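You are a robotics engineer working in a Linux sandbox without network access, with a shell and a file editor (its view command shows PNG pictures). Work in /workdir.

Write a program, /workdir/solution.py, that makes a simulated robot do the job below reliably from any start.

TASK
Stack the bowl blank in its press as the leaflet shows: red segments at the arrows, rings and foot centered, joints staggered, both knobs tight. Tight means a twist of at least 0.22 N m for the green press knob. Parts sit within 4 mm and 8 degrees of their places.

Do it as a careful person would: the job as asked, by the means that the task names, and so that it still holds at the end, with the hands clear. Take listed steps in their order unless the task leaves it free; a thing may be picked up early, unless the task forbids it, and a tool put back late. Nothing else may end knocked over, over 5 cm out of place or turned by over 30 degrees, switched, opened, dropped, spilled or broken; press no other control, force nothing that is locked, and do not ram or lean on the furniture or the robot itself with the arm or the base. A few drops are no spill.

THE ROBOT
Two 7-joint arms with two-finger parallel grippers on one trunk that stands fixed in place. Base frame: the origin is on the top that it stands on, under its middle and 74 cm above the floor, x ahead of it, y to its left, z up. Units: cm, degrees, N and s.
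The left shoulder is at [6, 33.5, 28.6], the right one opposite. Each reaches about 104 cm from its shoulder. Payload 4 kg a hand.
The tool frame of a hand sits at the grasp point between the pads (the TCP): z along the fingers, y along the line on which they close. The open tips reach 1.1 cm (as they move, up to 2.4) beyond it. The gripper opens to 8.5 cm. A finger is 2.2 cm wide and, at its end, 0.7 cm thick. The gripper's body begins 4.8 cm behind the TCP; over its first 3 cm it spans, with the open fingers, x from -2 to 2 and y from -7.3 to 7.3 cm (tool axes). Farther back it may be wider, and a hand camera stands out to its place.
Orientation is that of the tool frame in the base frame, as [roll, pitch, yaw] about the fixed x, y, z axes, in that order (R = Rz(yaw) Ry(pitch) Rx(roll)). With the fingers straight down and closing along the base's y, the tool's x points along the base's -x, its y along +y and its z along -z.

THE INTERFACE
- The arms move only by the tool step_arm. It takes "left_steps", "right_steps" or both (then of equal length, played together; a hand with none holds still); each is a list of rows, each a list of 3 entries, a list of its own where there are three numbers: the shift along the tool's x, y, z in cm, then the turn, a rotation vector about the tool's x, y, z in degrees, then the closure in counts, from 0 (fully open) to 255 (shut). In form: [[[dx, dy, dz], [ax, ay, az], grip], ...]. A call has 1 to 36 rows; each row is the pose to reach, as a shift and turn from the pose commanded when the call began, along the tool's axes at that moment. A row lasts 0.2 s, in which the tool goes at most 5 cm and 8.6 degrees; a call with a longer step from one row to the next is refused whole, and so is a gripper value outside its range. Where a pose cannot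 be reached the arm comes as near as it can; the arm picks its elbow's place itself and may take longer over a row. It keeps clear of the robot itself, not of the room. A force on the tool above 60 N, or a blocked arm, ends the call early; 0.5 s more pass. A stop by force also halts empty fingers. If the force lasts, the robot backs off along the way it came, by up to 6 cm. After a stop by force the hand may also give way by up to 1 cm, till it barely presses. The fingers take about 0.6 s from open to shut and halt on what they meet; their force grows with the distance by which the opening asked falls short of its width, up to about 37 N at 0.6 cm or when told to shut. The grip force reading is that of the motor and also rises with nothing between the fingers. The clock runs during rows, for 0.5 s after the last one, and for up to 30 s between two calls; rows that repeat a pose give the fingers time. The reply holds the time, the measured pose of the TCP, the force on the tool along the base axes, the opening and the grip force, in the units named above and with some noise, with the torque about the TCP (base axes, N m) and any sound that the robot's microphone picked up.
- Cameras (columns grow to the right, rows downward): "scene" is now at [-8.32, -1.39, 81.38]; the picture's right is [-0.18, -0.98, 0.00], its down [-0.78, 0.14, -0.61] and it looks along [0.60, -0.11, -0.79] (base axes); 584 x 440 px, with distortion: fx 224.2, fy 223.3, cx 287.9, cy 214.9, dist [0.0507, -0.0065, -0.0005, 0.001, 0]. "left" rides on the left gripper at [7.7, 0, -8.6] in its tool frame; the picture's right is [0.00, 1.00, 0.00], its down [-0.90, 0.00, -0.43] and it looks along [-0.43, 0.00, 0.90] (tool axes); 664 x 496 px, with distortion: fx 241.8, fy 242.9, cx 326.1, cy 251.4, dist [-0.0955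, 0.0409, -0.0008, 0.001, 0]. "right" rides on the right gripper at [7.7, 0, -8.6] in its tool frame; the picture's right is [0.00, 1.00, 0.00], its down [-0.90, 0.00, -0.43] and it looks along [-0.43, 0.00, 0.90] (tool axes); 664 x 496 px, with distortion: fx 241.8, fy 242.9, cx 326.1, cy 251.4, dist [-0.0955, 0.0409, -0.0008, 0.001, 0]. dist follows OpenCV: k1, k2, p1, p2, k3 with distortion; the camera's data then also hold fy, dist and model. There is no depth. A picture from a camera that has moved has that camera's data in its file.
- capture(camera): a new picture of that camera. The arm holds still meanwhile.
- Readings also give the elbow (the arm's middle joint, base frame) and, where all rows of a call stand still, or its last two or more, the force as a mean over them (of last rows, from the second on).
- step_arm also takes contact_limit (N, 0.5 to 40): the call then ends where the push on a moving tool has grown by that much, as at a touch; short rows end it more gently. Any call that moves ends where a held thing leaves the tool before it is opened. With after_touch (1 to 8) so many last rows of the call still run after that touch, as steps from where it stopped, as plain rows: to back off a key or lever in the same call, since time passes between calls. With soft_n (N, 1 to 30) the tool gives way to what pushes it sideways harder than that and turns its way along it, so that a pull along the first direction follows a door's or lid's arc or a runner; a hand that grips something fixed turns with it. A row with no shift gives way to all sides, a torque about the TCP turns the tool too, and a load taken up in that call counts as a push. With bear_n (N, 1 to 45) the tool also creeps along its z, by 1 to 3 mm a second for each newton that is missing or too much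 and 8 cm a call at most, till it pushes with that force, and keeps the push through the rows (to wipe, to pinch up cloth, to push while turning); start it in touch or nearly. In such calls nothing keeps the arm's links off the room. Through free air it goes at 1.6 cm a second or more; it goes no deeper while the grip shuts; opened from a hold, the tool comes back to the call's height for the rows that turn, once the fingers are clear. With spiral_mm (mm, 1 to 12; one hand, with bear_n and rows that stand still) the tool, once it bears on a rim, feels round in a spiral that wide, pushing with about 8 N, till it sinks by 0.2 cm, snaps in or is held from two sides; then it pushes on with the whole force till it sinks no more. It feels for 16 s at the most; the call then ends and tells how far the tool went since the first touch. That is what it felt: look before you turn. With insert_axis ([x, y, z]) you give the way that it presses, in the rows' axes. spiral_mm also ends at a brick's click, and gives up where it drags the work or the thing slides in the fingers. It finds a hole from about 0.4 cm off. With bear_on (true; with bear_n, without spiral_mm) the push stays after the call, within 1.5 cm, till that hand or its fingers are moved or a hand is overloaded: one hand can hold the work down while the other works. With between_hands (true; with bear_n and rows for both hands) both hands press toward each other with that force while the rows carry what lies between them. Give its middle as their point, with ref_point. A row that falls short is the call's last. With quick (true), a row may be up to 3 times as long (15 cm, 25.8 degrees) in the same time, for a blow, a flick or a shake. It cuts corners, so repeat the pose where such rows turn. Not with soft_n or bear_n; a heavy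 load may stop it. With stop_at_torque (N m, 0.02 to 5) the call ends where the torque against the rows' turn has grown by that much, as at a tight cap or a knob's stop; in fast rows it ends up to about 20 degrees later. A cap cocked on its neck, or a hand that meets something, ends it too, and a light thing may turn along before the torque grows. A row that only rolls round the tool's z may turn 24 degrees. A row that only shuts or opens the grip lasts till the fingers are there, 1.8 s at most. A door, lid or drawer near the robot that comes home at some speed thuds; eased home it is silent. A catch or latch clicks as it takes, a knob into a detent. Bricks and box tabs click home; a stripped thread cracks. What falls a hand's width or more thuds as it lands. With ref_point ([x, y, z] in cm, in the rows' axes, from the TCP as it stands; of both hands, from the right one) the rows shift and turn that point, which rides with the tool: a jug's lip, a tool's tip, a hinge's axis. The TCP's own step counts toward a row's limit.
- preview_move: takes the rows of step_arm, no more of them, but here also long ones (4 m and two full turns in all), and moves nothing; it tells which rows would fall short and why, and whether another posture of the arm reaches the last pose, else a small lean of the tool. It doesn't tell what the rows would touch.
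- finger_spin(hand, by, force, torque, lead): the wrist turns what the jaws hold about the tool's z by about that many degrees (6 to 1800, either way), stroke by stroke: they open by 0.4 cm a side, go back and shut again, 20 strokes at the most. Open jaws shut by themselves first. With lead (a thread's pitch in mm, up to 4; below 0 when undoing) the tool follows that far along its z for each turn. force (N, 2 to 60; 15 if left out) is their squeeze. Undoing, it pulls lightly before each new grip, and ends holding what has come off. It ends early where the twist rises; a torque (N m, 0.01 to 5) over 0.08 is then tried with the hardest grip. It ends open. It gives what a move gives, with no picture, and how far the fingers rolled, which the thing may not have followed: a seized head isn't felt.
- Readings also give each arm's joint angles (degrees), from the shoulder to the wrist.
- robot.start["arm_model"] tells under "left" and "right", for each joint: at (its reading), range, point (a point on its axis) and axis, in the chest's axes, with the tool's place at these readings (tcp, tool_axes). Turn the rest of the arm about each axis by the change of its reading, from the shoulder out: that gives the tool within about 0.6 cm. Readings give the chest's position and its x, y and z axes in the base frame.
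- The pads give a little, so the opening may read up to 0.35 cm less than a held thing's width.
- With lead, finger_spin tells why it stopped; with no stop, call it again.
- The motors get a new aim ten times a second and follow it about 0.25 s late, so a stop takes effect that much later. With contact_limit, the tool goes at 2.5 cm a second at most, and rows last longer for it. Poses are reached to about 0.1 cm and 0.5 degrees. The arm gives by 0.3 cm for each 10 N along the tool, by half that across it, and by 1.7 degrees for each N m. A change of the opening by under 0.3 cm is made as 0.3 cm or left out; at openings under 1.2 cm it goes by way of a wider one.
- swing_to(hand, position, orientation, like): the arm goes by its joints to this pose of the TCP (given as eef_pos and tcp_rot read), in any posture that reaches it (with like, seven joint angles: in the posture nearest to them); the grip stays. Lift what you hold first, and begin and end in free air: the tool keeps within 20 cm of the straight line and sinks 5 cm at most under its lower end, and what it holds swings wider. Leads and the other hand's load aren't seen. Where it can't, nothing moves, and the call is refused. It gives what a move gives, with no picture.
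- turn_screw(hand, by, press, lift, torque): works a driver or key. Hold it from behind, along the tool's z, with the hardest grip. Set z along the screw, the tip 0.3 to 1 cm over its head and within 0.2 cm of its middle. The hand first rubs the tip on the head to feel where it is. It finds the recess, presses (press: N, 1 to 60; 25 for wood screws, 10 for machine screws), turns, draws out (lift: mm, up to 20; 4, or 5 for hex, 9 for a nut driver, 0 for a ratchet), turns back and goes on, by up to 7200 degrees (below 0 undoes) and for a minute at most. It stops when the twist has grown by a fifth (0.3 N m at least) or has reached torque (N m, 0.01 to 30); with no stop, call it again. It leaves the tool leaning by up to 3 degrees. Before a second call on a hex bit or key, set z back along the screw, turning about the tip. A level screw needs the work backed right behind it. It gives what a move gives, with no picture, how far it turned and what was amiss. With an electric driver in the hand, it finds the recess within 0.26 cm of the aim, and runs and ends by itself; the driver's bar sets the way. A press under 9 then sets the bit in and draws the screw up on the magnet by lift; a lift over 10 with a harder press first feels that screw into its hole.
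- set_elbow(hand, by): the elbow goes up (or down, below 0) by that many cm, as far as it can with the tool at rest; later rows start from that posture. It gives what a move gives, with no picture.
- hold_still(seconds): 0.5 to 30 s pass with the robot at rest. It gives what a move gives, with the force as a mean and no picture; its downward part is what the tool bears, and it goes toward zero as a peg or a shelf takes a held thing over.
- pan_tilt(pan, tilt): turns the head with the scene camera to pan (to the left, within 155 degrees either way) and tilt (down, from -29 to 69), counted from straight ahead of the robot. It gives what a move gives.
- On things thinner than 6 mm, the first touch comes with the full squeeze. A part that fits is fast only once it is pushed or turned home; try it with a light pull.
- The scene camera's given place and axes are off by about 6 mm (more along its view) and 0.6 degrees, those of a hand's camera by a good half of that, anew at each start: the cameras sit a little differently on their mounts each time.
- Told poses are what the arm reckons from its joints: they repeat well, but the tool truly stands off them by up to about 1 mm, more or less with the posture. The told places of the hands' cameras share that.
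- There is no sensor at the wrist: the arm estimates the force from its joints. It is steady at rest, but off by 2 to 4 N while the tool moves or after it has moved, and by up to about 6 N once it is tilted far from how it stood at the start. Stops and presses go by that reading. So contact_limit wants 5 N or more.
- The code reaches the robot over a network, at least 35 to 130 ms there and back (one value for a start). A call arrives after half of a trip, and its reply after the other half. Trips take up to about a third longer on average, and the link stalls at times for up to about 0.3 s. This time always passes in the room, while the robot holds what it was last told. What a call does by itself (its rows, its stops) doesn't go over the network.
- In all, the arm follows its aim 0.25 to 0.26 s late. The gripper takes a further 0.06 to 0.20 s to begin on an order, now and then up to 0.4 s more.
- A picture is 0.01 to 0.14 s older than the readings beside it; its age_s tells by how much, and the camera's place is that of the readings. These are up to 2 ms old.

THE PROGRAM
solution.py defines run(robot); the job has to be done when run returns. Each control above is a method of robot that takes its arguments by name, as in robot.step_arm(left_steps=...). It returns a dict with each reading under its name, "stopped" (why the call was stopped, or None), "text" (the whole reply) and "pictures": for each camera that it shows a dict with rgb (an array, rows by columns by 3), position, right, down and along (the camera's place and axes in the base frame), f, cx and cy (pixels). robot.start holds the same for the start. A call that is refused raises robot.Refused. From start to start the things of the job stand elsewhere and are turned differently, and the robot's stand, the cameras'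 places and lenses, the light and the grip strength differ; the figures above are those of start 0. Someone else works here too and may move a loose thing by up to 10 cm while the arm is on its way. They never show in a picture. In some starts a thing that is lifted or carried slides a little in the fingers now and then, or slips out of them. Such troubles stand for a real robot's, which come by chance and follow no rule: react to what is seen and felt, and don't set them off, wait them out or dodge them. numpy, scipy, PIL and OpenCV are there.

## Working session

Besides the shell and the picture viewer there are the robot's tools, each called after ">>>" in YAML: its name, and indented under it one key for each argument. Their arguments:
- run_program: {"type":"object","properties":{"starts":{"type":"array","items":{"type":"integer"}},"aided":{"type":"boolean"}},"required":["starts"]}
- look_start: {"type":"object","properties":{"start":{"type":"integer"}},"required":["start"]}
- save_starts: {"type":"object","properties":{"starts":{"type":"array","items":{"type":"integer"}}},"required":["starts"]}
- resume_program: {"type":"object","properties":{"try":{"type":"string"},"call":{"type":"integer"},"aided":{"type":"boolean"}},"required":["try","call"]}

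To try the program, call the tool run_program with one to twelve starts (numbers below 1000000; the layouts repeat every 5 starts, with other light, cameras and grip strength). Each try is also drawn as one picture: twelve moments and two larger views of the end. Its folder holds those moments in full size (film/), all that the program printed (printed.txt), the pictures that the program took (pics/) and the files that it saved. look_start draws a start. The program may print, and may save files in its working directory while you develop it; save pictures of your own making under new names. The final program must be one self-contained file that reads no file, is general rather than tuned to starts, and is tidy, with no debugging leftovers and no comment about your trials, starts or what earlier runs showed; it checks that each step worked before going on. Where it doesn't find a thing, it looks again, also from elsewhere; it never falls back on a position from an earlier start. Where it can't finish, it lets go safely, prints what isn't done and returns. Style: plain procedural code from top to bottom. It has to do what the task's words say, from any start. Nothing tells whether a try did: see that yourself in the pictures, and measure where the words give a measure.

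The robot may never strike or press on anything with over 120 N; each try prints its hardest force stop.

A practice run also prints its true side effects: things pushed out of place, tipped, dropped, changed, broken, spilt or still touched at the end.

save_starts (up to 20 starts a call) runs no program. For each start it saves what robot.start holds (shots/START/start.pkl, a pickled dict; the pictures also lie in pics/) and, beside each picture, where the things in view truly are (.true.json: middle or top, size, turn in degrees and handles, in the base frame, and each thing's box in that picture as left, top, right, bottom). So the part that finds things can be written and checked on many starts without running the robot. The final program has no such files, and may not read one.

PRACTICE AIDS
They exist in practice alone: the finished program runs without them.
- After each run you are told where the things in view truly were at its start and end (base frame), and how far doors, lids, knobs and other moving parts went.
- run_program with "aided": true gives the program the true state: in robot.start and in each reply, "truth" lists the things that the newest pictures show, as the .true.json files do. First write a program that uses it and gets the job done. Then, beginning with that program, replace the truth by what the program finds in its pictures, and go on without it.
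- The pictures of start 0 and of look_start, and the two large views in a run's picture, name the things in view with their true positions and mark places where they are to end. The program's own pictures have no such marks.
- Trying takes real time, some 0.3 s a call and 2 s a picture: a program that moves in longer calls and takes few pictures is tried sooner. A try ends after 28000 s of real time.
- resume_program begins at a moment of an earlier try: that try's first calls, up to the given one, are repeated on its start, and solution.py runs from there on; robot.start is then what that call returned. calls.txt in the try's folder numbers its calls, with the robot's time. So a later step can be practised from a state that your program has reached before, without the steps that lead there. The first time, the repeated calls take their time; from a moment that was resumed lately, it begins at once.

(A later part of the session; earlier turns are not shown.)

```bash
cd /workdir && wc -l src/*.py && cat src/a_shapes.py src/b_vision.py
```

```text
  251 src/a_shapes.py
  238 src/b_vision.py
  321 src/c_motion.py
  239 src/d_find.py
  556 src/e_task.py
   15 src/z_debug.py
 1620 total
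"""Stacks the segmented bowl blank in its press and clamps it.

Lengths are in cm and angles in degrees. A pose is a 4 x 4 matrix. Every thing is found by
matching its edges in the pictures of the hand cameras.
"""
import functools
import itertools

import cv2
import numpy as np
from scipy.optimize import linear_sum_assignment
from scipy.spatial import ConvexHull
from scipy.spatial.transform import Rotation


# ---------------------------------------------------------------- geometry

def pose(position=(0, 0, 0), turn=(0, 0, 0)):
    matrix = np.eye(4)
    matrix[:3, :3] = cv2.Rodrigues(np.radians(np.asarray(turn, float)))[0]
    matrix[:3, 3] = position
    return matrix


def level(x, y, z, yaw=0.0):
    return pose((x, y, z), (0, 0, yaw))


def inverse(matrix):
    return np.linalg.inv(matrix)


def mapped(matrix, points):
    return np.asarray(points, float) @ matrix[:3, :3].T + matrix[:3, 3]


def shifted(matrix, by):
    return pose(by) @ matrix


def nudged(matrix, change):
    """The pose shifted by change[:3] and turned about its own origin by change[3:], in base axes."""
    result = pose(turn=change[3:]) @ matrix
    result[:3, 3] = matrix[:3, 3] + change[:3]
    return result


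def raised(matrix, z):
    return shifted(matrix, (0, 0, z - matrix[2, 3]))


def turn_of(matrix):
    return Rotation.from_matrix(matrix[:3, :3]).as_rotvec(degrees=True)


def difference(matrix, other):
    """The change that nudges the other pose into this one."""
    return np.r_[matrix[:3, 3] - other[:3, 3], turn_of(matrix @ inverse(other))]


def yaw_of(matrix):
    return np.degrees(np.arctan2(matrix[1, 0], matrix[0, 0]))


def lean_of(matrix):
    return np.degrees(np.arccos(np.clip(matrix[2, 2], -1, 1)))


def wrapped(angle, period=360.0):
    return (angle + period / 2) % period - period / 2


def apart(first, second):
    return np.linalg.norm(first[:3, 3] - second[:3, 3])


# ---------------------------------------------------------------- the things

MAT_TOP, BOARD_TOP, FENCE_TOP, ROD_TOP = 0.9, 2.1, 2.7, 14.1
ROD_X, ROD_RADIUS, THREAD_MM = 11.5, 0.4, 1.25
GROOVE_RADIUS = 6.6
PARTS = {"knob": 2, "bar": 1, "foot": 1, "small ring": 1, "large ring": 1, "segment": 12}
SEGMENT = np.array([[1.2, -2.05], [1.2, 2.05], [-1.2, 1.41], [-1.2, -1.41]])
# Colours are log(red / green), log(blue / green) and the green value.
WOODS = [(0.61, -0.28, 105), (0.27, -0.20, 100), (0.04, -0.08, 220)]


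def polygon(sides, apothem):
    angles = (np.arange(sides) + 0.5) * 2 * np.pi / sides
    return np.c_[np.cos(angles), np.sin(angles)] * apothem / np.cos(np.pi / sides)


def rectangle(half_x, half_y):
    return polygon(4, 1) * (half_x, half_y)


def at_height(outline, z):
    return np.c_[outline, np.full(len(outline), float(z))]


def solid(corners):
    """The planes of the convex body round the corners; inside, all of them read below zero."""
    return np.unique(ConvexHull(corners).equations.round(5), axis=0)


def prism(outline, low, high):
    return solid(np.vstack([at_height(outline, low), at_height(outline, high)]))


def hoop(inner, outer, low, high):
    inside, outside = polygon(12, inner), polygon(12, outer)
    return [prism(np.array([inside[i - 1], inside[i], outside[i], outside[i - 1]]), low, high) for i in range(12)]


def rim(outline, z, step, facing=0, rise=0):
    """Samples of a level edge, as rows of: point, direction, its wall's normal, the rise to that wall's other edge."""
    rows = []
    for start, end in zip(outline, np.roll(outline, -1, 0)):
        length = np.linalg.norm(end - start)
        dx, dy = (end - start) / length
        count = max(1, round(length / step) - 1)
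        for share in (np.arange(count) + 1) / (count + 1):
            rows.append([*(start + share * (end - start)), z, dx, dy, 0, facing * dy, -facing * dx, 0, rise])
    return np.array(rows)


def wall(outline, low, high, step, facing=1):
    return np.vstack([rim(outline, high, step, facing, low - high), rim(outline, low, step, facing, high - low)])


def turned(step):
    return [level(0, 0, 0, angle) for angle in range(0, 360, step)]


# A shape holds: edges and solids to fit it by; outline, face and colours to search for it by, in steps of
# yaw_step over its period; and alike, the poses of the thing in the shape's frame that look the same.

def segment_shape():
    uprights = [[x, y, z, 0, 0, 1, 0, 0, 0, 0] for x, y in SEGMENT for z in (0.7, 1.1, 1.5)]
    return dict(edges=np.vstack([wall(SEGMENT, 0, 2.2, 0.24), uprights]), solids=[prism(SEGMENT, 0, 2.2)],
                outline=rim(SEGMENT, 2.2, 0.5), face=at_height(np.vstack([0.3 * SEGMENT, 0.7 * SEGMENT]), 2.2),
                colours=WOODS, period=360, yaw_step=8, height=2.2, alike=turned(360))


def fallen_segment_shape(turn, top):
    """A segment that lies on a side; top names a corner of its upper side."""
    rest = pose(turn=(-90, 0, 0)) @ level(0, 0, 0, turn) @ pose((0, 0, -1.1))
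    corners = mapped(rest, np.vstack([at_height(SEGMENT, z) for z in (0, 2.2)]))
    rest, corners = shifted(rest, (0, 0, -corners[:, 2].min())), corners - (0, 0, corners[:, 2].min())
    edges = segment_shape()["edges"]
    edges = np.c_[mapped(rest, edges[:, :3]), edges[:, 3:6] @ rest[:3, :3].T, np.zeros((len(edges), 4))]
    (left, _, _), (right, _, _) = ends = corners[[top, (top - 1) % 4]]
    outline, height = np.array([(left, -1.1), (right, -1.1), (right, 1.1), (left, 1.1)]), ends[:, 2].mean()
    face = outline.mean(0) + np.vstack([share * (outline - outline.mean(0)) for share in (0.3, 0.6)])
    return dict(edges=edges, solids=[solid(corners)], outline=rim(outline, height, 0.5), face=at_height(face, height),
                colours=WOODS, period=360, yaw_step=10, height=height, kind="segment",
                alike=[rest, rest @ pose((0, 0, 2.2), (180, 0, 0))])


def ring_shape(inner, outer, colour):
    inside, outside = polygon(12, inner), polygon(12, outer)
    return dict(edges=np.vstack([wall(outside, 0, 1.8, 0.6), wall(inside, 0, 1.8, 0.45, -1)]),
                solids=hoop(inner, outer, 0, 1.8), outline=np.vstack([rim(outside, 1.8, 1.2), rim(inside, 1.8, 0.8)]),
                face=at_height(polygon(12, (inner + outer) / 2), 1.8),
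                colours=[colour], period=30, yaw_step=5, height=1.8, alike=turned(30))


def foot_shape():
    disc, tenon = polygon(64, 4.4), polygon(40, 2.2)
    return dict(edges=np.vstack([wall(disc, 0, 1.2, 1), rim(tenon, 2.8, 1)]),
                solids=[prism(polygon(16, 4.3), 0, 1.2), prism(polygon(16, 2.15), 1.2, 2.8)],
                outline=rim(disc, 1.2, 1), face=at_height(np.vstack([polygon(8, 3.6), polygon(4, 1)]), 1.2),
                colours=[(0.30, -0.20, 75)], period=1, yaw_step=1, height=2.8, alike=turned(30))


def bar_shape():
    outline, hole = rectangle(13.3, 1.8), polygon(12, 0.48)
    holes = [rim(hole + (x, 0), 2.2, 1) for x in (-ROD_X, ROD_X)]
    ends = [row for row in wall(outline, 0, 2.2, 0.3) if abs(row[4]) > 0.5]
    sides = [row for row in wall(outline, 0, 2.2, 0.8) if abs(row[4]) < 0.5]
    return dict(edges=np.vstack([ends, sides, *holes]), solids=[prism(outline, 0, 2.2)],
                outline=np.vstack([rim(outline, 2.2, 2), [row for row in ends if row[2] > 0]]),
                face=at_height(np.c_[np.linspace(-10, 10, 9), np.zeros(9)], 2.2),
                colours=[(0.09, -0.15, 205)], period=180, yaw_step=1.5, height=2.2, alike=turned(180))


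def knob_shape():
    angles = np.arange(48) * np.pi / 24
    head = np.c_[np.cos(angles), np.sin(angles)] * (1.92 + 0.15 * np.cos(6 * angles))[:, None]
    cap, hub = rim(polygon(20, 0.84), 3.1, 1), rim(polygon(16, 0.8), 0, 1, 1, 1.9)
    return dict(edges=np.vstack([wall(head, 1.92, 3.0, 1), cap, hub]),
                solids=[prism(polygon(12, 1.75), 1.92, 3.0), prism(polygon(12, 0.77), 0, 1.92)],
                outline=rim(head, 3.0, 1), face=at_height(polygon(8, 1.3), 3.0),
                colours=[(-0.60, -0.40, 135)], period=60, yaw_step=10, height=3.0, alike=turned(60))


def press_shape():
    board, outer, inner, disc = rectangle(13.5, 10), polygon(12, 9.23), polygon(12, 7.9), polygon(12, 5.35)
    rods = [prism(polygon(8, ROD_RADIUS) + (x, 0), BOARD_TOP, ROD_TOP) for x in (-ROD_X, ROD_X)]
    edges = [rim(board, BOARD_TOP, 1.2), wall(outer, BOARD_TOP, FENCE_TOP, 0.7),
             wall(inner, BOARD_TOP, FENCE_TOP, 0.7, -1), wall(disc, BOARD_TOP, FENCE_TOP, 0.6)]
    shafts = [(x, 0, z) for x in (-ROD_X, ROD_X) for z in np.arange(ROD_TOP, BOARD_TOP, -0.5)]
    return dict(edges=np.vstack(edges), spikes=np.vstack([at_height(polygon(4, 0.3), 0) + point for point in shafts]),
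                solids=[prism(board, 0, BOARD_TOP), prism(disc, BOARD_TOP, FENCE_TOP), *rods,
                        *hoop(7.9, 9.23, BOARD_TOP, FENCE_TOP)],
                outline=np.vstack([rim(o, FENCE_TOP, 3) for o in (outer, inner, disc, board)]),
                face=at_height(np.vstack([polygon(12, 8.3), polygon(6, 1.5)]), FENCE_TOP),
                colours=[(0.20, -0.35, 155)], period=180, yaw_step=3, height=FENCE_TOP)


SHAPES = {
    "press": press_shape(),
    "segment": segment_shape(),
    "segment on its wide side": fallen_segment_shape(90, 3),
    "segment on its narrow side": fallen_segment_shape(-90, 1),
    "segment on its end": fallen_segment_shape(-15, 0),
    "large ring": ring_shape(4.6, 7.2, (0.26, -0.30, 165)),
    "small ring": ring_shape(3.0, 6.0, (0.09, -0.13, 210)),
    "foot": foot_shape(),
    "bar": bar_shape(),
    "knob": knob_shape(),
}


def kind_of(shape):
    return SHAPES[shape].get("kind", shape)


def tip_length(width):
    """How far the finger tips reach beyond the grasp point at this opening."""
    return np.sqrt(5.75 ** 2 - (width / 2 - 0.565) ** 2) - 3.3


@functools.lru_cache(maxsize=None)
def hand_corners(width):
    """The hand as convex bodies in the tool frame, the two pads first."""
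    half, tip = width / 2, tip_length(width)
    pad = [(half, tip), (half + 0.7, tip), (half + 0.9, tip - 3.75), (half, tip - 3.75)]
    finger = [(half, tip - 3.6), (half + 1.5, tip - 3.6), (half + 3.1, tip - 4.9), (half + 3.1, tip - 5.6), (half, tip - 5.6)]
    links = [(half, tip - 5.0), (half + 3.1, tip - 5.0), (6.4 + 0.15 * (width - 2.4), -6.9), (4.0, -10), (0.5, -10), (0.5, -8)]
    bodies = [[(x, side * y, z) for x in (-depth, depth) for y, z in outline]
              for outline, depth in ((pad, 1.1), (finger, 1.4), (links, 1.95)) for side in (-1, 1)]
    bodies.append([(x, y, z) for x, y in rectangle(2, 4) for z in (-5.6, -10)])
    bodies.append([(x, y, z) for x, y in polygon(12, 4.2) for z in (-8.5, -31)])
    bodies.append([(x, y, z) for x in (3, 10) for y in (-2.3, 2.3) for z in (-8.5, -14)])
    return [np.array(body, float) for body in bodies]


@functools.lru_cache(maxsize=None)
def hand_solids(width):
    return [solid(corners) for corners in hand_corners(width)]


# ---------------------------------------------------------------- seeing

# What the program knows as it goes; run() fills it.
state = {}


def make_view(hand, picture, width):
    told = pose(picture["position"])
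    told[:3, :3] = Rotation.from_matrix(np.array([picture[axis] for axis in ("right", "down", "along")]).T).as_matrix()
    return dict(hand=hand, told=told, image=np.asarray(picture["rgb"], np.float32), width=round(width, 1),
                lens=(picture["f"], picture.get("fy", picture["f"]), picture["cx"], picture["cy"]),
                dist=picture.get("dist", np.zeros(5)), tool=told @ inverse(state["camera on tool"].get(hand, np.eye(4))))


def camera_of(view):
    return view["told"] @ state["mount"][view["hand"]]


def project(view, points, camera=None):
    """Pixels of points in the base frame; points outside the field of view land far off the picture."""
    camera = camera_of(view) if camera is None else camera
    local = (points - camera[:3, 3]) @ camera[:3, :3]
    depth = np.maximum(local[..., 2], 1e-3)
    x, y = np.clip(local[..., 0] / depth, -3, 3), np.clip(local[..., 1] / depth, -3, 3)
    k1, k2, p1, p2, k3 = view["dist"]
    r2 = x * x + y * y
    radial = 1 + np.minimum(r2, 4) * (k1 + np.minimum(r2, 4) * (k2 + np.minimum(r2, 4) * k3))
    fx, fy, cx, cy = view["lens"]
    return np.stack([fx * (x * radial + 2 * p1 * x * y + p2 * (r2 + 2 * x * x)) + cx,
                     fy * (y * radial + 2 * p2 * x * y + p1 * (r2 + 2 * y * y)) + cy], -1)


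def sample(image, pixels):
    pixels = np.asarray(pixels, np.float32)
    return cv2.remap(image, pixels[..., 0], pixels[..., 1], cv2.INTER_CUBIC, borderMode=cv2.BORDER_REPLICATE)


def shadowed(points, eye, place, solids, grow):
    """Which points the solids at this place hide from the eye."""
    to_local = inverse(place)
    points, eye = mapped(to_local, points), mapped(to_local, eye)
    result = np.zeros(len(points), bool)
    for planes in solids:
        start = points @ planes[:, :3].T + planes[:, 3] - grow
        rate = eye @ planes[:, :3].T + planes[:, 3] - grow - start
        cross = -start / np.where(np.abs(rate) < 1e-9, 1e-9, rate)
        result |= np.where(rate < 0, cross, 0).max(1).clip(0) < np.where(rate >= 0, cross, 1).min(1).clip(None, 1)
    return result


def in_sight(view, points, others=()):
    """Which points are in the picture and hidden neither by the hand nor by the other things."""
    pixels = project(view, points)
    height, width = view["image"].shape[:2]
    seen = (pixels > 5).all(1) & (pixels < (width - 6, height - 6)).all(1)
    eye = camera_of(view)[:3, 3]
    blockers = [(view["tool"], hand_solids(view["width"])[:-1], 0.15)]
    blockers += [(place, SHAPES[kind]["solids"], 0.08) for kind, place in others]
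    for place, solids, grow in blockers:
        seen[seen] = ~shadowed(points[seen], eye, place, solids, grow)
    return seen


def visible_edges(view, kind, place, others=()):
    """The edge samples of a thing that the view should show. A wall seen very flat shows only its far edge."""
    edges, eye = SHAPES[kind]["edges"], camera_of(view)[:3, 3]
    sight = mapped(inverse(place), eye) - edges[:, :3]
    distance = np.linalg.norm(sight, axis=1)
    facing = (sight * edges[:, 6:9]).sum(1) / distance
    wall_pixels = facing * np.abs(edges[:, 9] * sight[:, 2]) / distance ** 2 * view["lens"][0]
    shown = np.where(edges[:, 9] * sight[:, 2] > 0, facing > 0, (wall_pixels <= 0) | (wall_pixels > 2))
    edges = edges[shown & (np.abs((sight * edges[:, 3:6]).sum(1)) < 0.93 * distance)]
    points = mapped(place, edges[:, :3])
    return edges[in_sight(view, points, others) & ~shadowed(points, eye, place, SHAPES[kind]["solids"], -0.02)]


def match_edges(view, place, edges, reach):
    """For edge samples: the model point, the nearby edge pixel across it, and the edge's normal."""
    if not len(edges):
        return np.zeros((0, 3)), np.zeros((0, 2)), np.zeros((0, 2))
    pixels = project(view, mapped(place, edges[:, :3]))
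    along = project(view, mapped(place, edges[:, :3] + 0.01 * edges[:, 3:6])) - pixels
    along /= np.linalg.norm(along, axis=1)[:, None] + 1e-12
    across = along[:, ::-1] * (1, -1)
    steps = np.arange(-reach - 1, reach + 1.01, 0.25)
    profile = sum(sample(view["image"], (pixels + side * along)[:, None] + steps[:, None] * across[:, None])
                  for side in (-1, 0, 1)) / 3
    slope, steps = np.linalg.norm(profile[:, 4:] - profile[:, :-4], axis=2), steps[3:-3]
    before, here, after = slope[:, :-2], slope[:, 1:-1], slope[:, 2:]
    worth = np.where((here >= before) & (here > after), np.sqrt(here) * np.exp(-1.4 * (steps / reach) ** 2), 0)
    rows, best = np.arange(len(edges)), worth.argmax(1)
    before, here, after = before[rows, best], here[rows, best], after[rows, best]
    offset = steps[best] + 0.125 * (before - after) / np.minimum(before - 2 * here + after, -1e-6)
    found = (worth.max(1) > 0) & (here > 5)
    return edges[found, :3], (pixels + offset[:, None] * across)[found], across[found]


def edge_errors(view, place, matches, camera=None):
    points, pixels, across = matches
    return ((project(view, mapped(place, points), camera) - pixels) * across).sum(1)


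def improved(errors, values, slack, reach):
    """A few robust Gauss-Newton steps; the values are drawn toward zero as their slack tells."""
    for _ in range(3):
        now = errors(values)
        slopes = np.array([errors(values + 1e-3 * step) - now for step in np.eye(len(values))]).T / 1e-3
        weighted = slopes.T / (1 + (now / max(0.3, reach / 4)) ** 2)
        values = values - np.linalg.solve(weighted @ slopes + np.diag(slack ** -2.0), weighted @ now + values / slack ** 2)
    return values


RESTING = np.array([2, 2, 0.1, 0.3, 0.3, 20])
NEAR, FAR = (3, 2, 1.5), (6, 4, 3, 2, 1.5)


def fit(kind, place, views, slack=RESTING, others=(), reaches=FAR, fewest=0):
    """Fits a thing's edges to the views. Gives its pose and the share of its edges that were found.

    The slack tells how far it may shift along and turn about its own axes. The share
    counts on at least the fewest edge samples, so that a pose gains nothing by hiding some.
    """
    def moved(change):
        return place @ pose(change[:3], change[3:])

    values = np.zeros(6)
    for reach in reaches:
        edges = [visible_edges(view, kind, moved(values), others) for view in views]
        matches = [match_edges(view, moved(values), rows, reach) for view, rows in zip(views, edges)]

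        def errors(trial):
            return np.concatenate([edge_errors(view, moved(trial), m) for view, m in zip(views, matches)])

        values = improved(errors, values, slack, reach)
    expected = max(sum(len(rows) for rows in edges), fewest, 0.15 * len(SHAPES[kind]["edges"]))
    tolerance = max(0.7, 0.06 * views[0]["lens"][0] / apart(camera_of(views[0]), place))
    return moved(values), (np.abs(errors(values)) < tolerance).sum() / expected


def support(kind, place, view, others, fewest):
    """A quick score of a pose: how near the edges in the view lie to those of the thing."""
    edges = visible_edges(view, kind, place, others)
    errors = edge_errors(view, place, match_edges(view, place, edges, 3))
    return np.exp(-(errors / 1.8) ** 2).sum() / max(len(edges), fewest, 1)


def best_fit(kind, expected, guesses, view, slack, others=()):
    """Fits the most promising of many guesses round the expected pose, and gives the best."""
    fewest = len(visible_edges(view, kind, expected, others))
    ranked = sorted(guesses, key=lambda guess: -support(kind, guess, view, others, fewest))
    return max((fit(kind, guess, [view], slack, others, (4,) + NEAR, fewest) for guess in ranked[:6]), key=lambda f: f[1])


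def calibrate(views, press):
    """Finds how the camera of these views sits on its mount, together with the pose of the press."""
    hand = views[0]["hand"]
    slack = np.array([0.5] * 6 + [2, 2, 0.03, 0.03, 0.03, 5] + [0.03] * 6 * len(views))
    values = np.zeros(len(slack))
    for reach in (10, 8, 6, 5, 4, 3, 2, 1.5, 1.5):
        now = nudged(press, values[6:12])
        matches = [match_edges(view, now, visible_edges(view, "press", now), reach) for view in views]

        def errors(trial):
            mount, place = pose(trial[:3], trial[3:6]), nudged(press, trial[6:12])
            return np.concatenate([edge_errors(view, place, m, nudged(view["told"] @ mount, wobble))
                                   for view, m, wobble in zip(views, matches, trial[12:].reshape(-1, 6))])

        values = improved(errors, values, slack, reach)
        state["mount"][hand] = pose(values[:3], values[3:6])
    return nudged(press, values[6:12]), (np.abs(errors(values)) < 0.7).mean()


def shade(rgb):
    logs = np.log(np.maximum(rgb, 0) + 4)
    return np.stack([logs[..., 0] - logs[..., 1], logs[..., 2] - logs[..., 1], logs[..., 1]], -1)


def colour_at(view, points, others=()):
    points = points[in_sight(view, points, others)]
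    if not len(points):
        return np.full(3, np.nan)
    return np.median(shade(sample(cv2.blur(view["image"], (3, 3)), project(view, points)[None])[0]), 0) - state["tint"][view["hand"]]


def colour_miss(kind, colour):
    """How far a colour is from the nearest one of the kind, in steps of its usual spread. Glare bleaches it."""
    misses = []
    for red, blue, green in SHAPES[kind]["colours"]:
        brighter = colour[..., 2] - np.log(green + 4)
        fade, vivid = np.exp(-0.85 * np.maximum(brighter, 0)), np.hypot(red, blue)
        misses.append(((colour[..., 0] - red * fade) / (0.035 + 0.09 * vivid)) ** 2
                      + ((colour[..., 1] - blue * fade) / (0.05 + 0.1 * vivid)) ** 2 + (brighter / 0.3) ** 2)
    return np.sqrt(np.min(misses, 0))


def candidates(view, kind, floor, centre, radius, count):
    """Level poses of a kind on this floor whose outline and colour match the view best."""
    shape, cell = SHAPES[kind], 0.15
    outline, face = shape["outline"], shape["face"]
    border = int(np.linalg.norm(outline[:, :2], axis=1).max() / cell) + 2
    size = 2 * int(radius / cell) + 1
    line = (np.arange(size + 2 * border) - border - size // 2) * cell
    xs, ys = np.meshgrid(centre[0] + line, centre[1] + line, indexing="ij")
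    ground = np.stack([xs, ys, np.full(xs.shape, floor + outline[0, 2])], -1)
    plan = cv2.GaussianBlur(sample(view["image"], project(view, ground)), (0, 0), 0.8)
    coarse = ground[::4, ::4]
    seen = in_sight(view, coarse.reshape(-1, 3)).reshape(coarse.shape[:2])
    seen = cv2.erode(seen.repeat(4, 0).repeat(4, 1).astype(np.uint8), np.ones((7, 7)))[:len(xs), :len(xs)] > 0
    d_x, d_y = np.gradient(plan, axis=(0, 1))
    edge_maps = []
    for angle in np.arange(12) * np.pi / 12:
        across = np.linalg.norm(np.sin(angle) * d_x - np.cos(angle) * d_y, axis=2)
        along = np.linalg.norm(np.cos(angle) * d_x + np.sin(angle) * d_y, axis=2)
        strength = np.maximum(across - along, 0)
        edge_maps.append(np.where(seen, strength / (strength + 6), 0.25).astype(np.float32))
    miss = colour_miss(kind, shade(plan) - state["tint"][view["hand"]])
    colour_map = np.where(seen, 1 / (1 + (miss / 3.5) ** 4), 0.3).astype(np.float32)

    def window(image, point):
        i, j = np.round(point[:2] / cell).astype(int) + border
        return image[i:i + size, j:j + size]

    best, best_yaw = np.zeros((size, size), np.float32), np.zeros((size, size))
    for yaw in np.arange(0, shape["period"], shape["yaw_step"]):
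        turn = level(0, 0, 0, yaw)
        bins = np.round((np.degrees(np.arctan2(outline[:, 4], outline[:, 3])) + yaw) / 15).astype(int) % 12
        score = sum(window(edge_maps[b], point) for b, point in zip(bins, mapped(turn, outline[:, :3]))) / len(outline)
        score *= sum(window(colour_map, point) for point in mapped(turn, face)) / len(face)
        best_yaw[score > best] = yaw
        best = np.maximum(best, score)
    found = []
    while len(found) < count and best.max() > 0.2:
        i, j = np.unravel_index(best.argmax(), best.shape)
        found.append(level(xs[i + border, j + border], ys[i + border, j + border], floor, best_yaw[i, j]))
        cv2.circle(best, (int(j), int(i)), int(1.5 / cell), 0, -1)
    return found
```

```bash
cd /workdir && cat dev/build.py && cat src/z_debug.py && cat src/c_motion.py
```

```text
import glob,sys,re
final=len(sys.argv)>1 and sys.argv[1]=='final'
s=''.join(open(f).read() for f in sorted(glob.glob('/workdir/src/[a-e]_*.py')))
if final: s=''.join(l for l in s.splitlines(True) if not l.rstrip().endswith('#D'))
else: s+=open('/workdir/src/z_debug.py').read()
for f in sys.argv[1:]:
    if f.endswith('.py'): s+='\n\n'+open(f).read()
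compile(s,'solution.py','exec'); open('/workdir/solution.py','w').write(s); print(len(s.splitlines()),'lines')


np.set_printoptions(suppress=True, precision=2, linewidth=250)
def log(*a):
    with open("log.txt", "a") as f: print("[%s %.0fs]" % (state.get("calls", 0), state["readings"].get("time", 0)), *a, file=f)
    if str(a[0])[:4] in ("PLAC", "NOTE"): print(*a)
def show(T): return None if T is None else '(%.2f %.2f %.2f | yaw %.1f lean %.1f)' % (*T[:3, 3], yaw_of(T), lean_of(T))
def extra(reply):
    return " | ".join(l for l in reply["text"].split("\n") if l and not l.startswith(("time", "left_", "right_", "chest", "head")) and "joints allow" not in l)
def checkpoint():
    import pickle
    pickle.dump({k: v for k, v in state.items() if k not in ("robot", "views", "readings")}, open("state_%03d.pkl" % state["calls"], "wb"))
def keep_view(view):
    import pickle
    with open("views.pkl", "ab") as f: pickle.dump(dict({k: v for k, v in view.items() if k != "image"}, call=state["calls"], mount=state["mount"][view["hand"]], tint=state["tint"][view["hand"]], press=state.get("press"), stack=list(state["stack"]), held={h: dict(v) for h, v in state["held"].items()}, loose=[(p["shape"], p["pose"]) for p in state["loose"]]), f)


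# ---------------------------------------------------------------- knowing the arms

HANDS = ("right", "left")
UPPER_ARM, FOREARM, WRIST_BACK = 42.0, 31.4, 30.9
TRAVEL_Z, WIDE = 20.0, 8.5
# Ways of doing a thing are weighed by a cost; from this cost on, a way is ruled out.
RULED_OUT = 100
# Points of the hand, and how far each of them has to stay from the middle of an arm's column.
BULGES = np.array([(0, 0, 0, 8.3), (0, 3.2, -6, 9.5), (0, -3.2, -6, 9.5), (8, 0, -11, 7.7), (0, 0, -18, 11.2), (0, 0, -31, 11)])


def pointing(position, yaw, tilt=0.0):
    """Fingers down with the camera's side toward yaw; tilt leans the wrist away from the camera."""
    return pose(position, (0, 0, yaw)) @ pose(turn=(0, -tilt, 0)) @ pose(turn=(180, 0, 0))


def heading(tool):
    return np.degrees(np.arctan2(tool[0, 1], -tool[1, 1]))


def arm_line(hand, tool):
    """From the shoulder to the wrist."""
    return mapped(tool, (0, 0, -WRIST_BACK)) - state["shoulder"][hand]


def bearing(hand, tool):
    line = arm_line(hand, tool)
    return np.degrees(np.arctan2(line[1], line[0]))


def column_gap(tool):
    points = mapped(tool, BULGES[:, :3])[:, :2]
    return min((np.linalg.norm(points - shoulder[:2], axis=1) - BULGES[:, 3]).min() for shoulder in state["shoulder"].values())


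def strain(hand, tool):
    """The cost of a pose for this arm, reckoned with the elbow at its highest."""
    line = arm_line(hand, tool)
    length, ahead = np.linalg.norm(line), line[:2] / np.linalg.norm(line[:2])
    rise = np.arcsin(line[2] / length) + np.arccos(np.clip(
        (length ** 2 + UPPER_ARM ** 2 - FOREARM ** 2) / (2 * length * UPPER_ARM), -1, 1))
    elbow = UPPER_ARM * np.r_[np.cos(rise) * ahead, np.sin(rise)]
    wrist_bend = np.degrees(np.arccos(np.clip((line - elbow) @ tool[:3, 2] / FOREARM, -1, 1)))
    roll, gap = abs(wrapped(heading(tool) - bearing(hand, tool))), column_gap(tool)
    return (RULED_OUT * (not 27.2 < length < 71.5 or wrist_bend > 114 or gap < 0) + 0.4 * max(0, 33 - length, length - 63)
            + 0.2 * max(0, np.degrees(rise) - 80) + 0.15 * max(0, wrist_bend - 95, 20 - wrist_bend)
            + 0.06 * max(0, roll - 135) + 0.3 * max(0, 8 - gap) + 2 * max(0, 2.5 - gap))


def cloud(things):
    """Points on the surfaces of the things."""
    return np.vstack([mapped(place, SHAPES[shape][name][:, :3]) for shape, place in things
                      for name in ("edges", "face", "spikes") if name in SHAPES[shape]])


def crowding(tool, width, points, floor):
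    """The cost of a pose of the hand among these points; it is ruled out where the hand would touch one or the floor."""
    heights = [mapped(tool, corners)[:, 2].min() - floor for corners in hand_corners(round(width, 1))]
    points = mapped(inverse(tool), points)
    points = np.vstack([points[np.linalg.norm(points, axis=1) < 20], (50, 50, 50)])
    gaps = [(points @ planes[:, :3].T + planes[:, 3]).max(1).min() for planes in hand_solids(round(width, 1))]
    return (RULED_OUT * (min(gaps[:2]) < 0.1 or min(gaps[2:]) < 0.25 or min(heights[:2]) < 0.1 or min(heights[2:]) < 0.8)
            + 4 * max(0, 1.3 - min(gaps[2:])))


def posture(hand, joints):
    """The arm at these joint angles: its tool, the height of its elbow, and how the tool moves with each joint."""
    model, link, points, axes = state["arm"][hand], state["chest"], [], []
    for point, axis, change in zip(model["point"], model["axis"], joints - model["at"]):
        points.append(mapped(link, point))
        axes.append(link[:3, :3] @ axis)
        link = link @ pose(point, axis * change) @ pose(-point)
    tool = link @ pose(model["tcp"])
    tool[:3, :3] = tool[:3, :3] @ model["tool_axes"].T
    rates = np.vstack([np.radians(np.cross(axes, tool[:3, 3] - points)).T, np.transpose(axes)])
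    return dict(joints=joints, tool=tool, elbow=points[3][2], rates=rates, stuck=False)


def rehearse(hand, arm, poses):
    """The postures along the poses. Like the robot, it turns the joints as little as it can, and none beyond its end."""
    path = []
    for tool in poses:
        wanted, step, free = difference(tool, arm["tool"]), np.zeros(7), np.ones(7, bool)
        low, high = state["arm"][hand]["range"].T - arm["joints"]
        for _ in range(2):
            step[free] = np.linalg.lstsq(arm["rates"][:, free], wanted - arm["rates"][:, ~free] @ step[~free], rcond=None)[0]
            free, step = free & (low < step) & (step < high), np.clip(step, low, high)
            if free.all():
                break
        stuck = np.linalg.norm(arm["rates"] @ step - wanted) > 0.3 or np.abs(step).max() > 35
        arm = dict(posture(hand, arm["joints"] + step), stuck=stuck)
        path.append(arm)
    return path


def with_high_elbow(hand, arm):
    """The posture with the same pose of the tool and the elbow nearly at its highest."""
    tool = arm["tool"]
    for _ in range(30):
        idle = 5 * np.linalg.svd(arm["rates"])[2][-1]
        higher = max((posture(hand, arm["joints"] + step) for step in (idle, -idle)), key=lambda a: a["elbow"])
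        if higher["elbow"] < arm["elbow"] + 0.12:
            break
        arm = rehearse(hand, higher, [tool])[0]
    return arm


def discomfort(hand, arm):
    """The cost of a posture: joints near their ends, a twisted arm, an elbow low over the bench, the hand at a column."""
    low, high = state["arm"][hand]["range"].T
    margins = np.minimum(arm["joints"] - low, high - arm["joints"])
    return (RULED_OUT * (arm["stuck"] or arm["elbow"] < 40) + 8 * (margins < 1).sum() + 0.15 * np.maximum(0, 20 - margins).sum()
            + 0.0003 * (arm["joints"][[2, 4]] ** 2).sum() + 0.4 * max(0, 50 - arm["elbow"])
            + 5 * max(0, 1.5 - column_gap(arm["tool"])))


def between(start, goal, turn=None, stride=4.0, swing=8.4):
    """Poses along the straight way, turning by turn about the vertical (the short way if left out)."""
    turn = wrapped(heading(goal) - heading(start)) if turn is None else turn
    rest = turn_of(inverse(start) @ level(0, 0, 0, -turn) @ goal)
    count = int(np.ceil(max(apart(start, goal) / stride, (abs(turn) + np.linalg.norm(rest)) / swing, 1)))
    poses = []
    for share in np.arange(1, count + 1) / count:
        poses.append(level(0, 0, 0, share * turn) @ start @ pose(turn=share * rest))
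        poses[-1][:3, 3] = start[:3, 3] + share * (goal[:3, 3] - start[:3, 3])
    return poses


def route(hand, start, goal, turn, upright, **pace):
    """The legs of a way up, across and down. The hand turns where the arm is freest, and may go upright."""
    if abs(turn) < 5 and np.linalg.norm((start - goal)[:2, 3]) < 1:
        return [between(start, goal, **pace)]
    first, last = (raised(tool, max(TRAVEL_Z, tool[2, 3])) for tool in (start, goal))
    leaving, coming = (pointing(tool[:3, 3], heading(tool)) if upright else tool for tool in (first, last))
    way = np.linspace(first[:3, 3], last[:3, 3], 9)
    spot = min(way, key=lambda point: abs(np.linalg.norm(point[:2] - state["shoulder"][hand][:2]) - 47))
    before, after = shifted(leaving, spot - way[0]), shifted(coming, spot - way[-1])
    stops = [start, first, leaving, before, after, coming, last, goal]
    legs = [(here, there, turn if here is before else None) for here, there in zip(stops, stops[1:])]
    return [between(*leg, **pace) for leg in legs if leg[2] or not np.allclose(*leg[:2], atol=0.01)]


def easiest_route(hand, arm, start, goal, beyond, failed=()):
    """The easiest way to the goal and on beyond it: either way round, upright or not, with a pause to lift the elbow."""
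    short, options = wrapped(heading(goal) - heading(start)), []
    for upright, turn in itertools.product((False, True), (short, short - np.copysign(360, short))):
        legs = route(hand, start, goal, turn, upright)
        poses = sum(legs, [])
        whole = poses + between(goal, beyond)
        plain = rehearse(hand, arm, whole)
        least_roll = int(np.argmin([abs(passed["joints"][6]) for passed in plain[:len(poses)]]))
        for pause in {0, least_roll + 1, *itertools.accumulate(len(leg) for leg in legs)}:
            path = plain
            if pause:
                lifted = with_high_elbow(hand, plain[pause - 1])
                path = plain[:pause] + [lifted] + rehearse(hand, lifted, whole[pause:])
            costs = [discomfort(hand, passed) for passed in path]
            cost = max(costs) + costs[-1] + 0.005 * len(poses) + 0.4 * bool(pause) + 15 * failed.count((upright, turn > 0))
            options.append(dict(cost=cost, turn=turn, upright=upright, poses=poses, pause=pause, end=path[-1]))
            if options[-1]["cost"] < 0.8:
                return options[-1]
    return min(options, key=lambda option: option["cost"])


# ---------------------------------------------------------------- moving

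def call(control, **arguments):
    reply = getattr(state["robot"], control)(**arguments)
    state["readings"].update(reply)
    state["calls"] = state.get("calls", 0) + 1  #D
    return reply


def reading(hand, name):
    return np.array(state["readings"][f"{hand}_{name}"], float)


def measured(hand):
    tool = pose(reading(hand, "eef_pos"))
    tool[:3, :3] = Rotation.from_euler("xyz", reading(hand, "tcp_rot"), degrees=True).as_matrix()
    return tool


def posture_now(hand):
    return posture(hand, reading(hand, "joint angles"))


def look(hand):
    """A new view, placed so that it agrees with the reading of the tool."""
    view = make_view(hand, call("capture", camera=hand)["pictures"][hand], float(reading(hand, "width")))
    offset = reading(hand, "eef_pos") - view["tool"][:3, 3]
    view["told"], view["tool"] = shifted(view["told"], offset), shifted(view["tool"], offset)
    state["views"] = state["views"][-9:] + [view]
    log("look", hand, view["width"])  #D
    keep_view(view)  #D
    return view


def rows_for(hand, poses):
    origin, counts = inverse(state["aim"][hand]), int(np.clip(round((8.48 - state["opening"][hand]) * 30), 0, 255))
    rows = [[(origin @ tool)[:3, 3].tolist(), turn_of(origin @ tool).tolist(), counts] for tool in poses]
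    return {f"{hand}_steps": rows}


def forget_aim(hand):
    state["aim"][hand], state["aim readings"][hand] = measured(hand), 1


def follow(hand, poses, touching=False, **options):
    """Runs the poses and keeps track of the pose last commanded. Tells whether the hand got there."""
    for first in range(0, len(poses), 36):
        reply = call("step_arm", **rows_for(hand, poses[first:first + 36]), **options)
        aim = poses[first:first + 36][-1]
        error = difference(measured(hand), aim)
        log("  move", hand[0], aim[:3, 3], "h%.0f" % heading(aim), "err", error, "F", reading(hand, "contact_force"), "w", reading(hand, "width"), "j", reading(hand, "joint angles").round(), "el", reading(hand, "elbow")[2], options or "", extra(reply))  #D
        if reply["stopped"] or not touching and (np.linalg.norm(error[:3]) > 0.4 or np.linalg.norm(error[3:]) > 2):
            forget_aim(hand)
            return False
        if not touching:
            state["aim readings"][hand] = min(state["aim readings"][hand] + 1, 8)
            aim = nudged(aim, error / state["aim readings"][hand])
        state["aim"][hand] = aim
    return True


def move(hand, goal, stride=4.0, **options):
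    return follow(hand, between(state["aim"][hand], goal, stride=stride), **options)


def set_opening(hand, width):
    state["opening"][hand] = width
    follow(hand, [state["aim"][hand]], touching=True)


def lift_elbow(hand, least=0.5):
    """Lifts the elbow, clear of what stands on the bench, if it has sunk by so much."""
    arm = posture_now(hand)
    sag = with_high_elbow(hand, arm)["elbow"] - arm["elbow"]
    if sag > least:
        reply = call("set_elbow", hand=hand, by=float(sag))
        log("  elbow", hand, "%.1f" % sag, reading(hand, "joint angles").round(), "meant", with_high_elbow(hand, arm)["joints"].round(), extra(reply))  #D
        state["aim readings"][hand] = 1


def travel(hand, goal, beyond=None):
    """Goes to the goal by way of free air, so that the arm can go on to the pose beyond. Tells whether it got there."""
    failed = []
    for _ in range(3):
        way = easiest_route(hand, posture_now(hand), state["aim"][hand], goal, goal if beyond is None else beyond, failed)
        poses, pause = way["poses"], way["pause"]
        log("  travel", hand, "cost %.1f turn %.0f" % (way["cost"], way["turn"]), way["upright"], way["pause"], len(poses), way["end"]["joints"].round())  #D
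        if way["cost"] >= RULED_OUT:
            log("NOTE no route", hand)  #D
            break
        if follow(hand, poses[:pause]):
            if pause:
                lift_elbow(hand)
            if follow(hand, poses[pause:]):
                return True
        log("NOTE travel short", hand, "cost %.1f" % way["cost"], extra(state["readings"])[:200])  #D
        if state["readings"]["stopped"]:
            break
        failed.append((way["upright"], way["turn"] > 0))
    return False


def reach_cost(hand, goals):
    """The cost of going to these poses one after the other."""
    arm, start, cost = posture_now(hand), state["aim"][hand], 0
    for goal in goals:
        way = easiest_route(hand, arm, start, raised(goal, max(TRAVEL_Z, goal[2, 3])), goal)
        arm, start, cost = way["end"], goal, cost + way["cost"]
    return cost


def clear_of_robot(hand, goal):
    """Asks the robot whether the arm can go to the goal without meeting the other arm or the trunk."""
    way = easiest_route(hand, posture_now(hand), state["aim"][hand], goal, goal)
    legs = route(hand, state["aim"][hand], goal, way["turn"], way["upright"], stride=100, swing=90)
    text = call("preview_move", **rows_for(hand, sum(legs, [])))["text"]
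    if "fall short" in text: log("  preview", text[:200])  #D
    return "would meet" not in text


def park(hand):
    """Takes the hand out to its own side and, there, unwinds the arm's joints."""
    if hand in state["parked"]:
        return
    shoulder = state["shoulder"][hand]
    outward = np.sign(shoulder[1])
    spot = pointing((shoulder[0] + 45, shoulder[1] + 12 * outward, 34), 15 * outward)
    if not travel(hand, spot) or np.abs(reading(hand, "joint angles")[[0, 2, 4]]).max() > 45:
        move(hand, raised(state["aim"][hand], spot[2, 3]))
        try:
            call("swing_to", hand=hand, position=spot[:3, 3].tolist(), like=[0, 20, 0, 80, 0, 80, 0],
                 orientation=Rotation.from_matrix(spot[:3, :3]).as_euler("xyz", degrees=True).tolist())
            log("NOTE swing", hand, reading(hand, "joint angles"), extra(state["readings"]))  #D
        except state["robot"].Refused as refusal:
            print(f"The {hand} arm stays as it is: {refusal}")
        forget_aim(hand)
    lift_elbow(hand, 0.1)
    state["parked"].add(hand)


def make_room(hand):
    """Sends the other hand out of the way."""
    park(HANDS[1 - HANDS.index(hand)])
    state["parked"].discard(hand)


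def reach(hand, goal, beyond=None):
    """Travels to the goal; an arm that finds no way there is unwound first."""
    if travel(hand, goal, beyond):
        return True
    if state["readings"]["stopped"]:
        return False
    park(hand)
    state["parked"].discard(hand)
    return travel(hand, goal, beyond)
```

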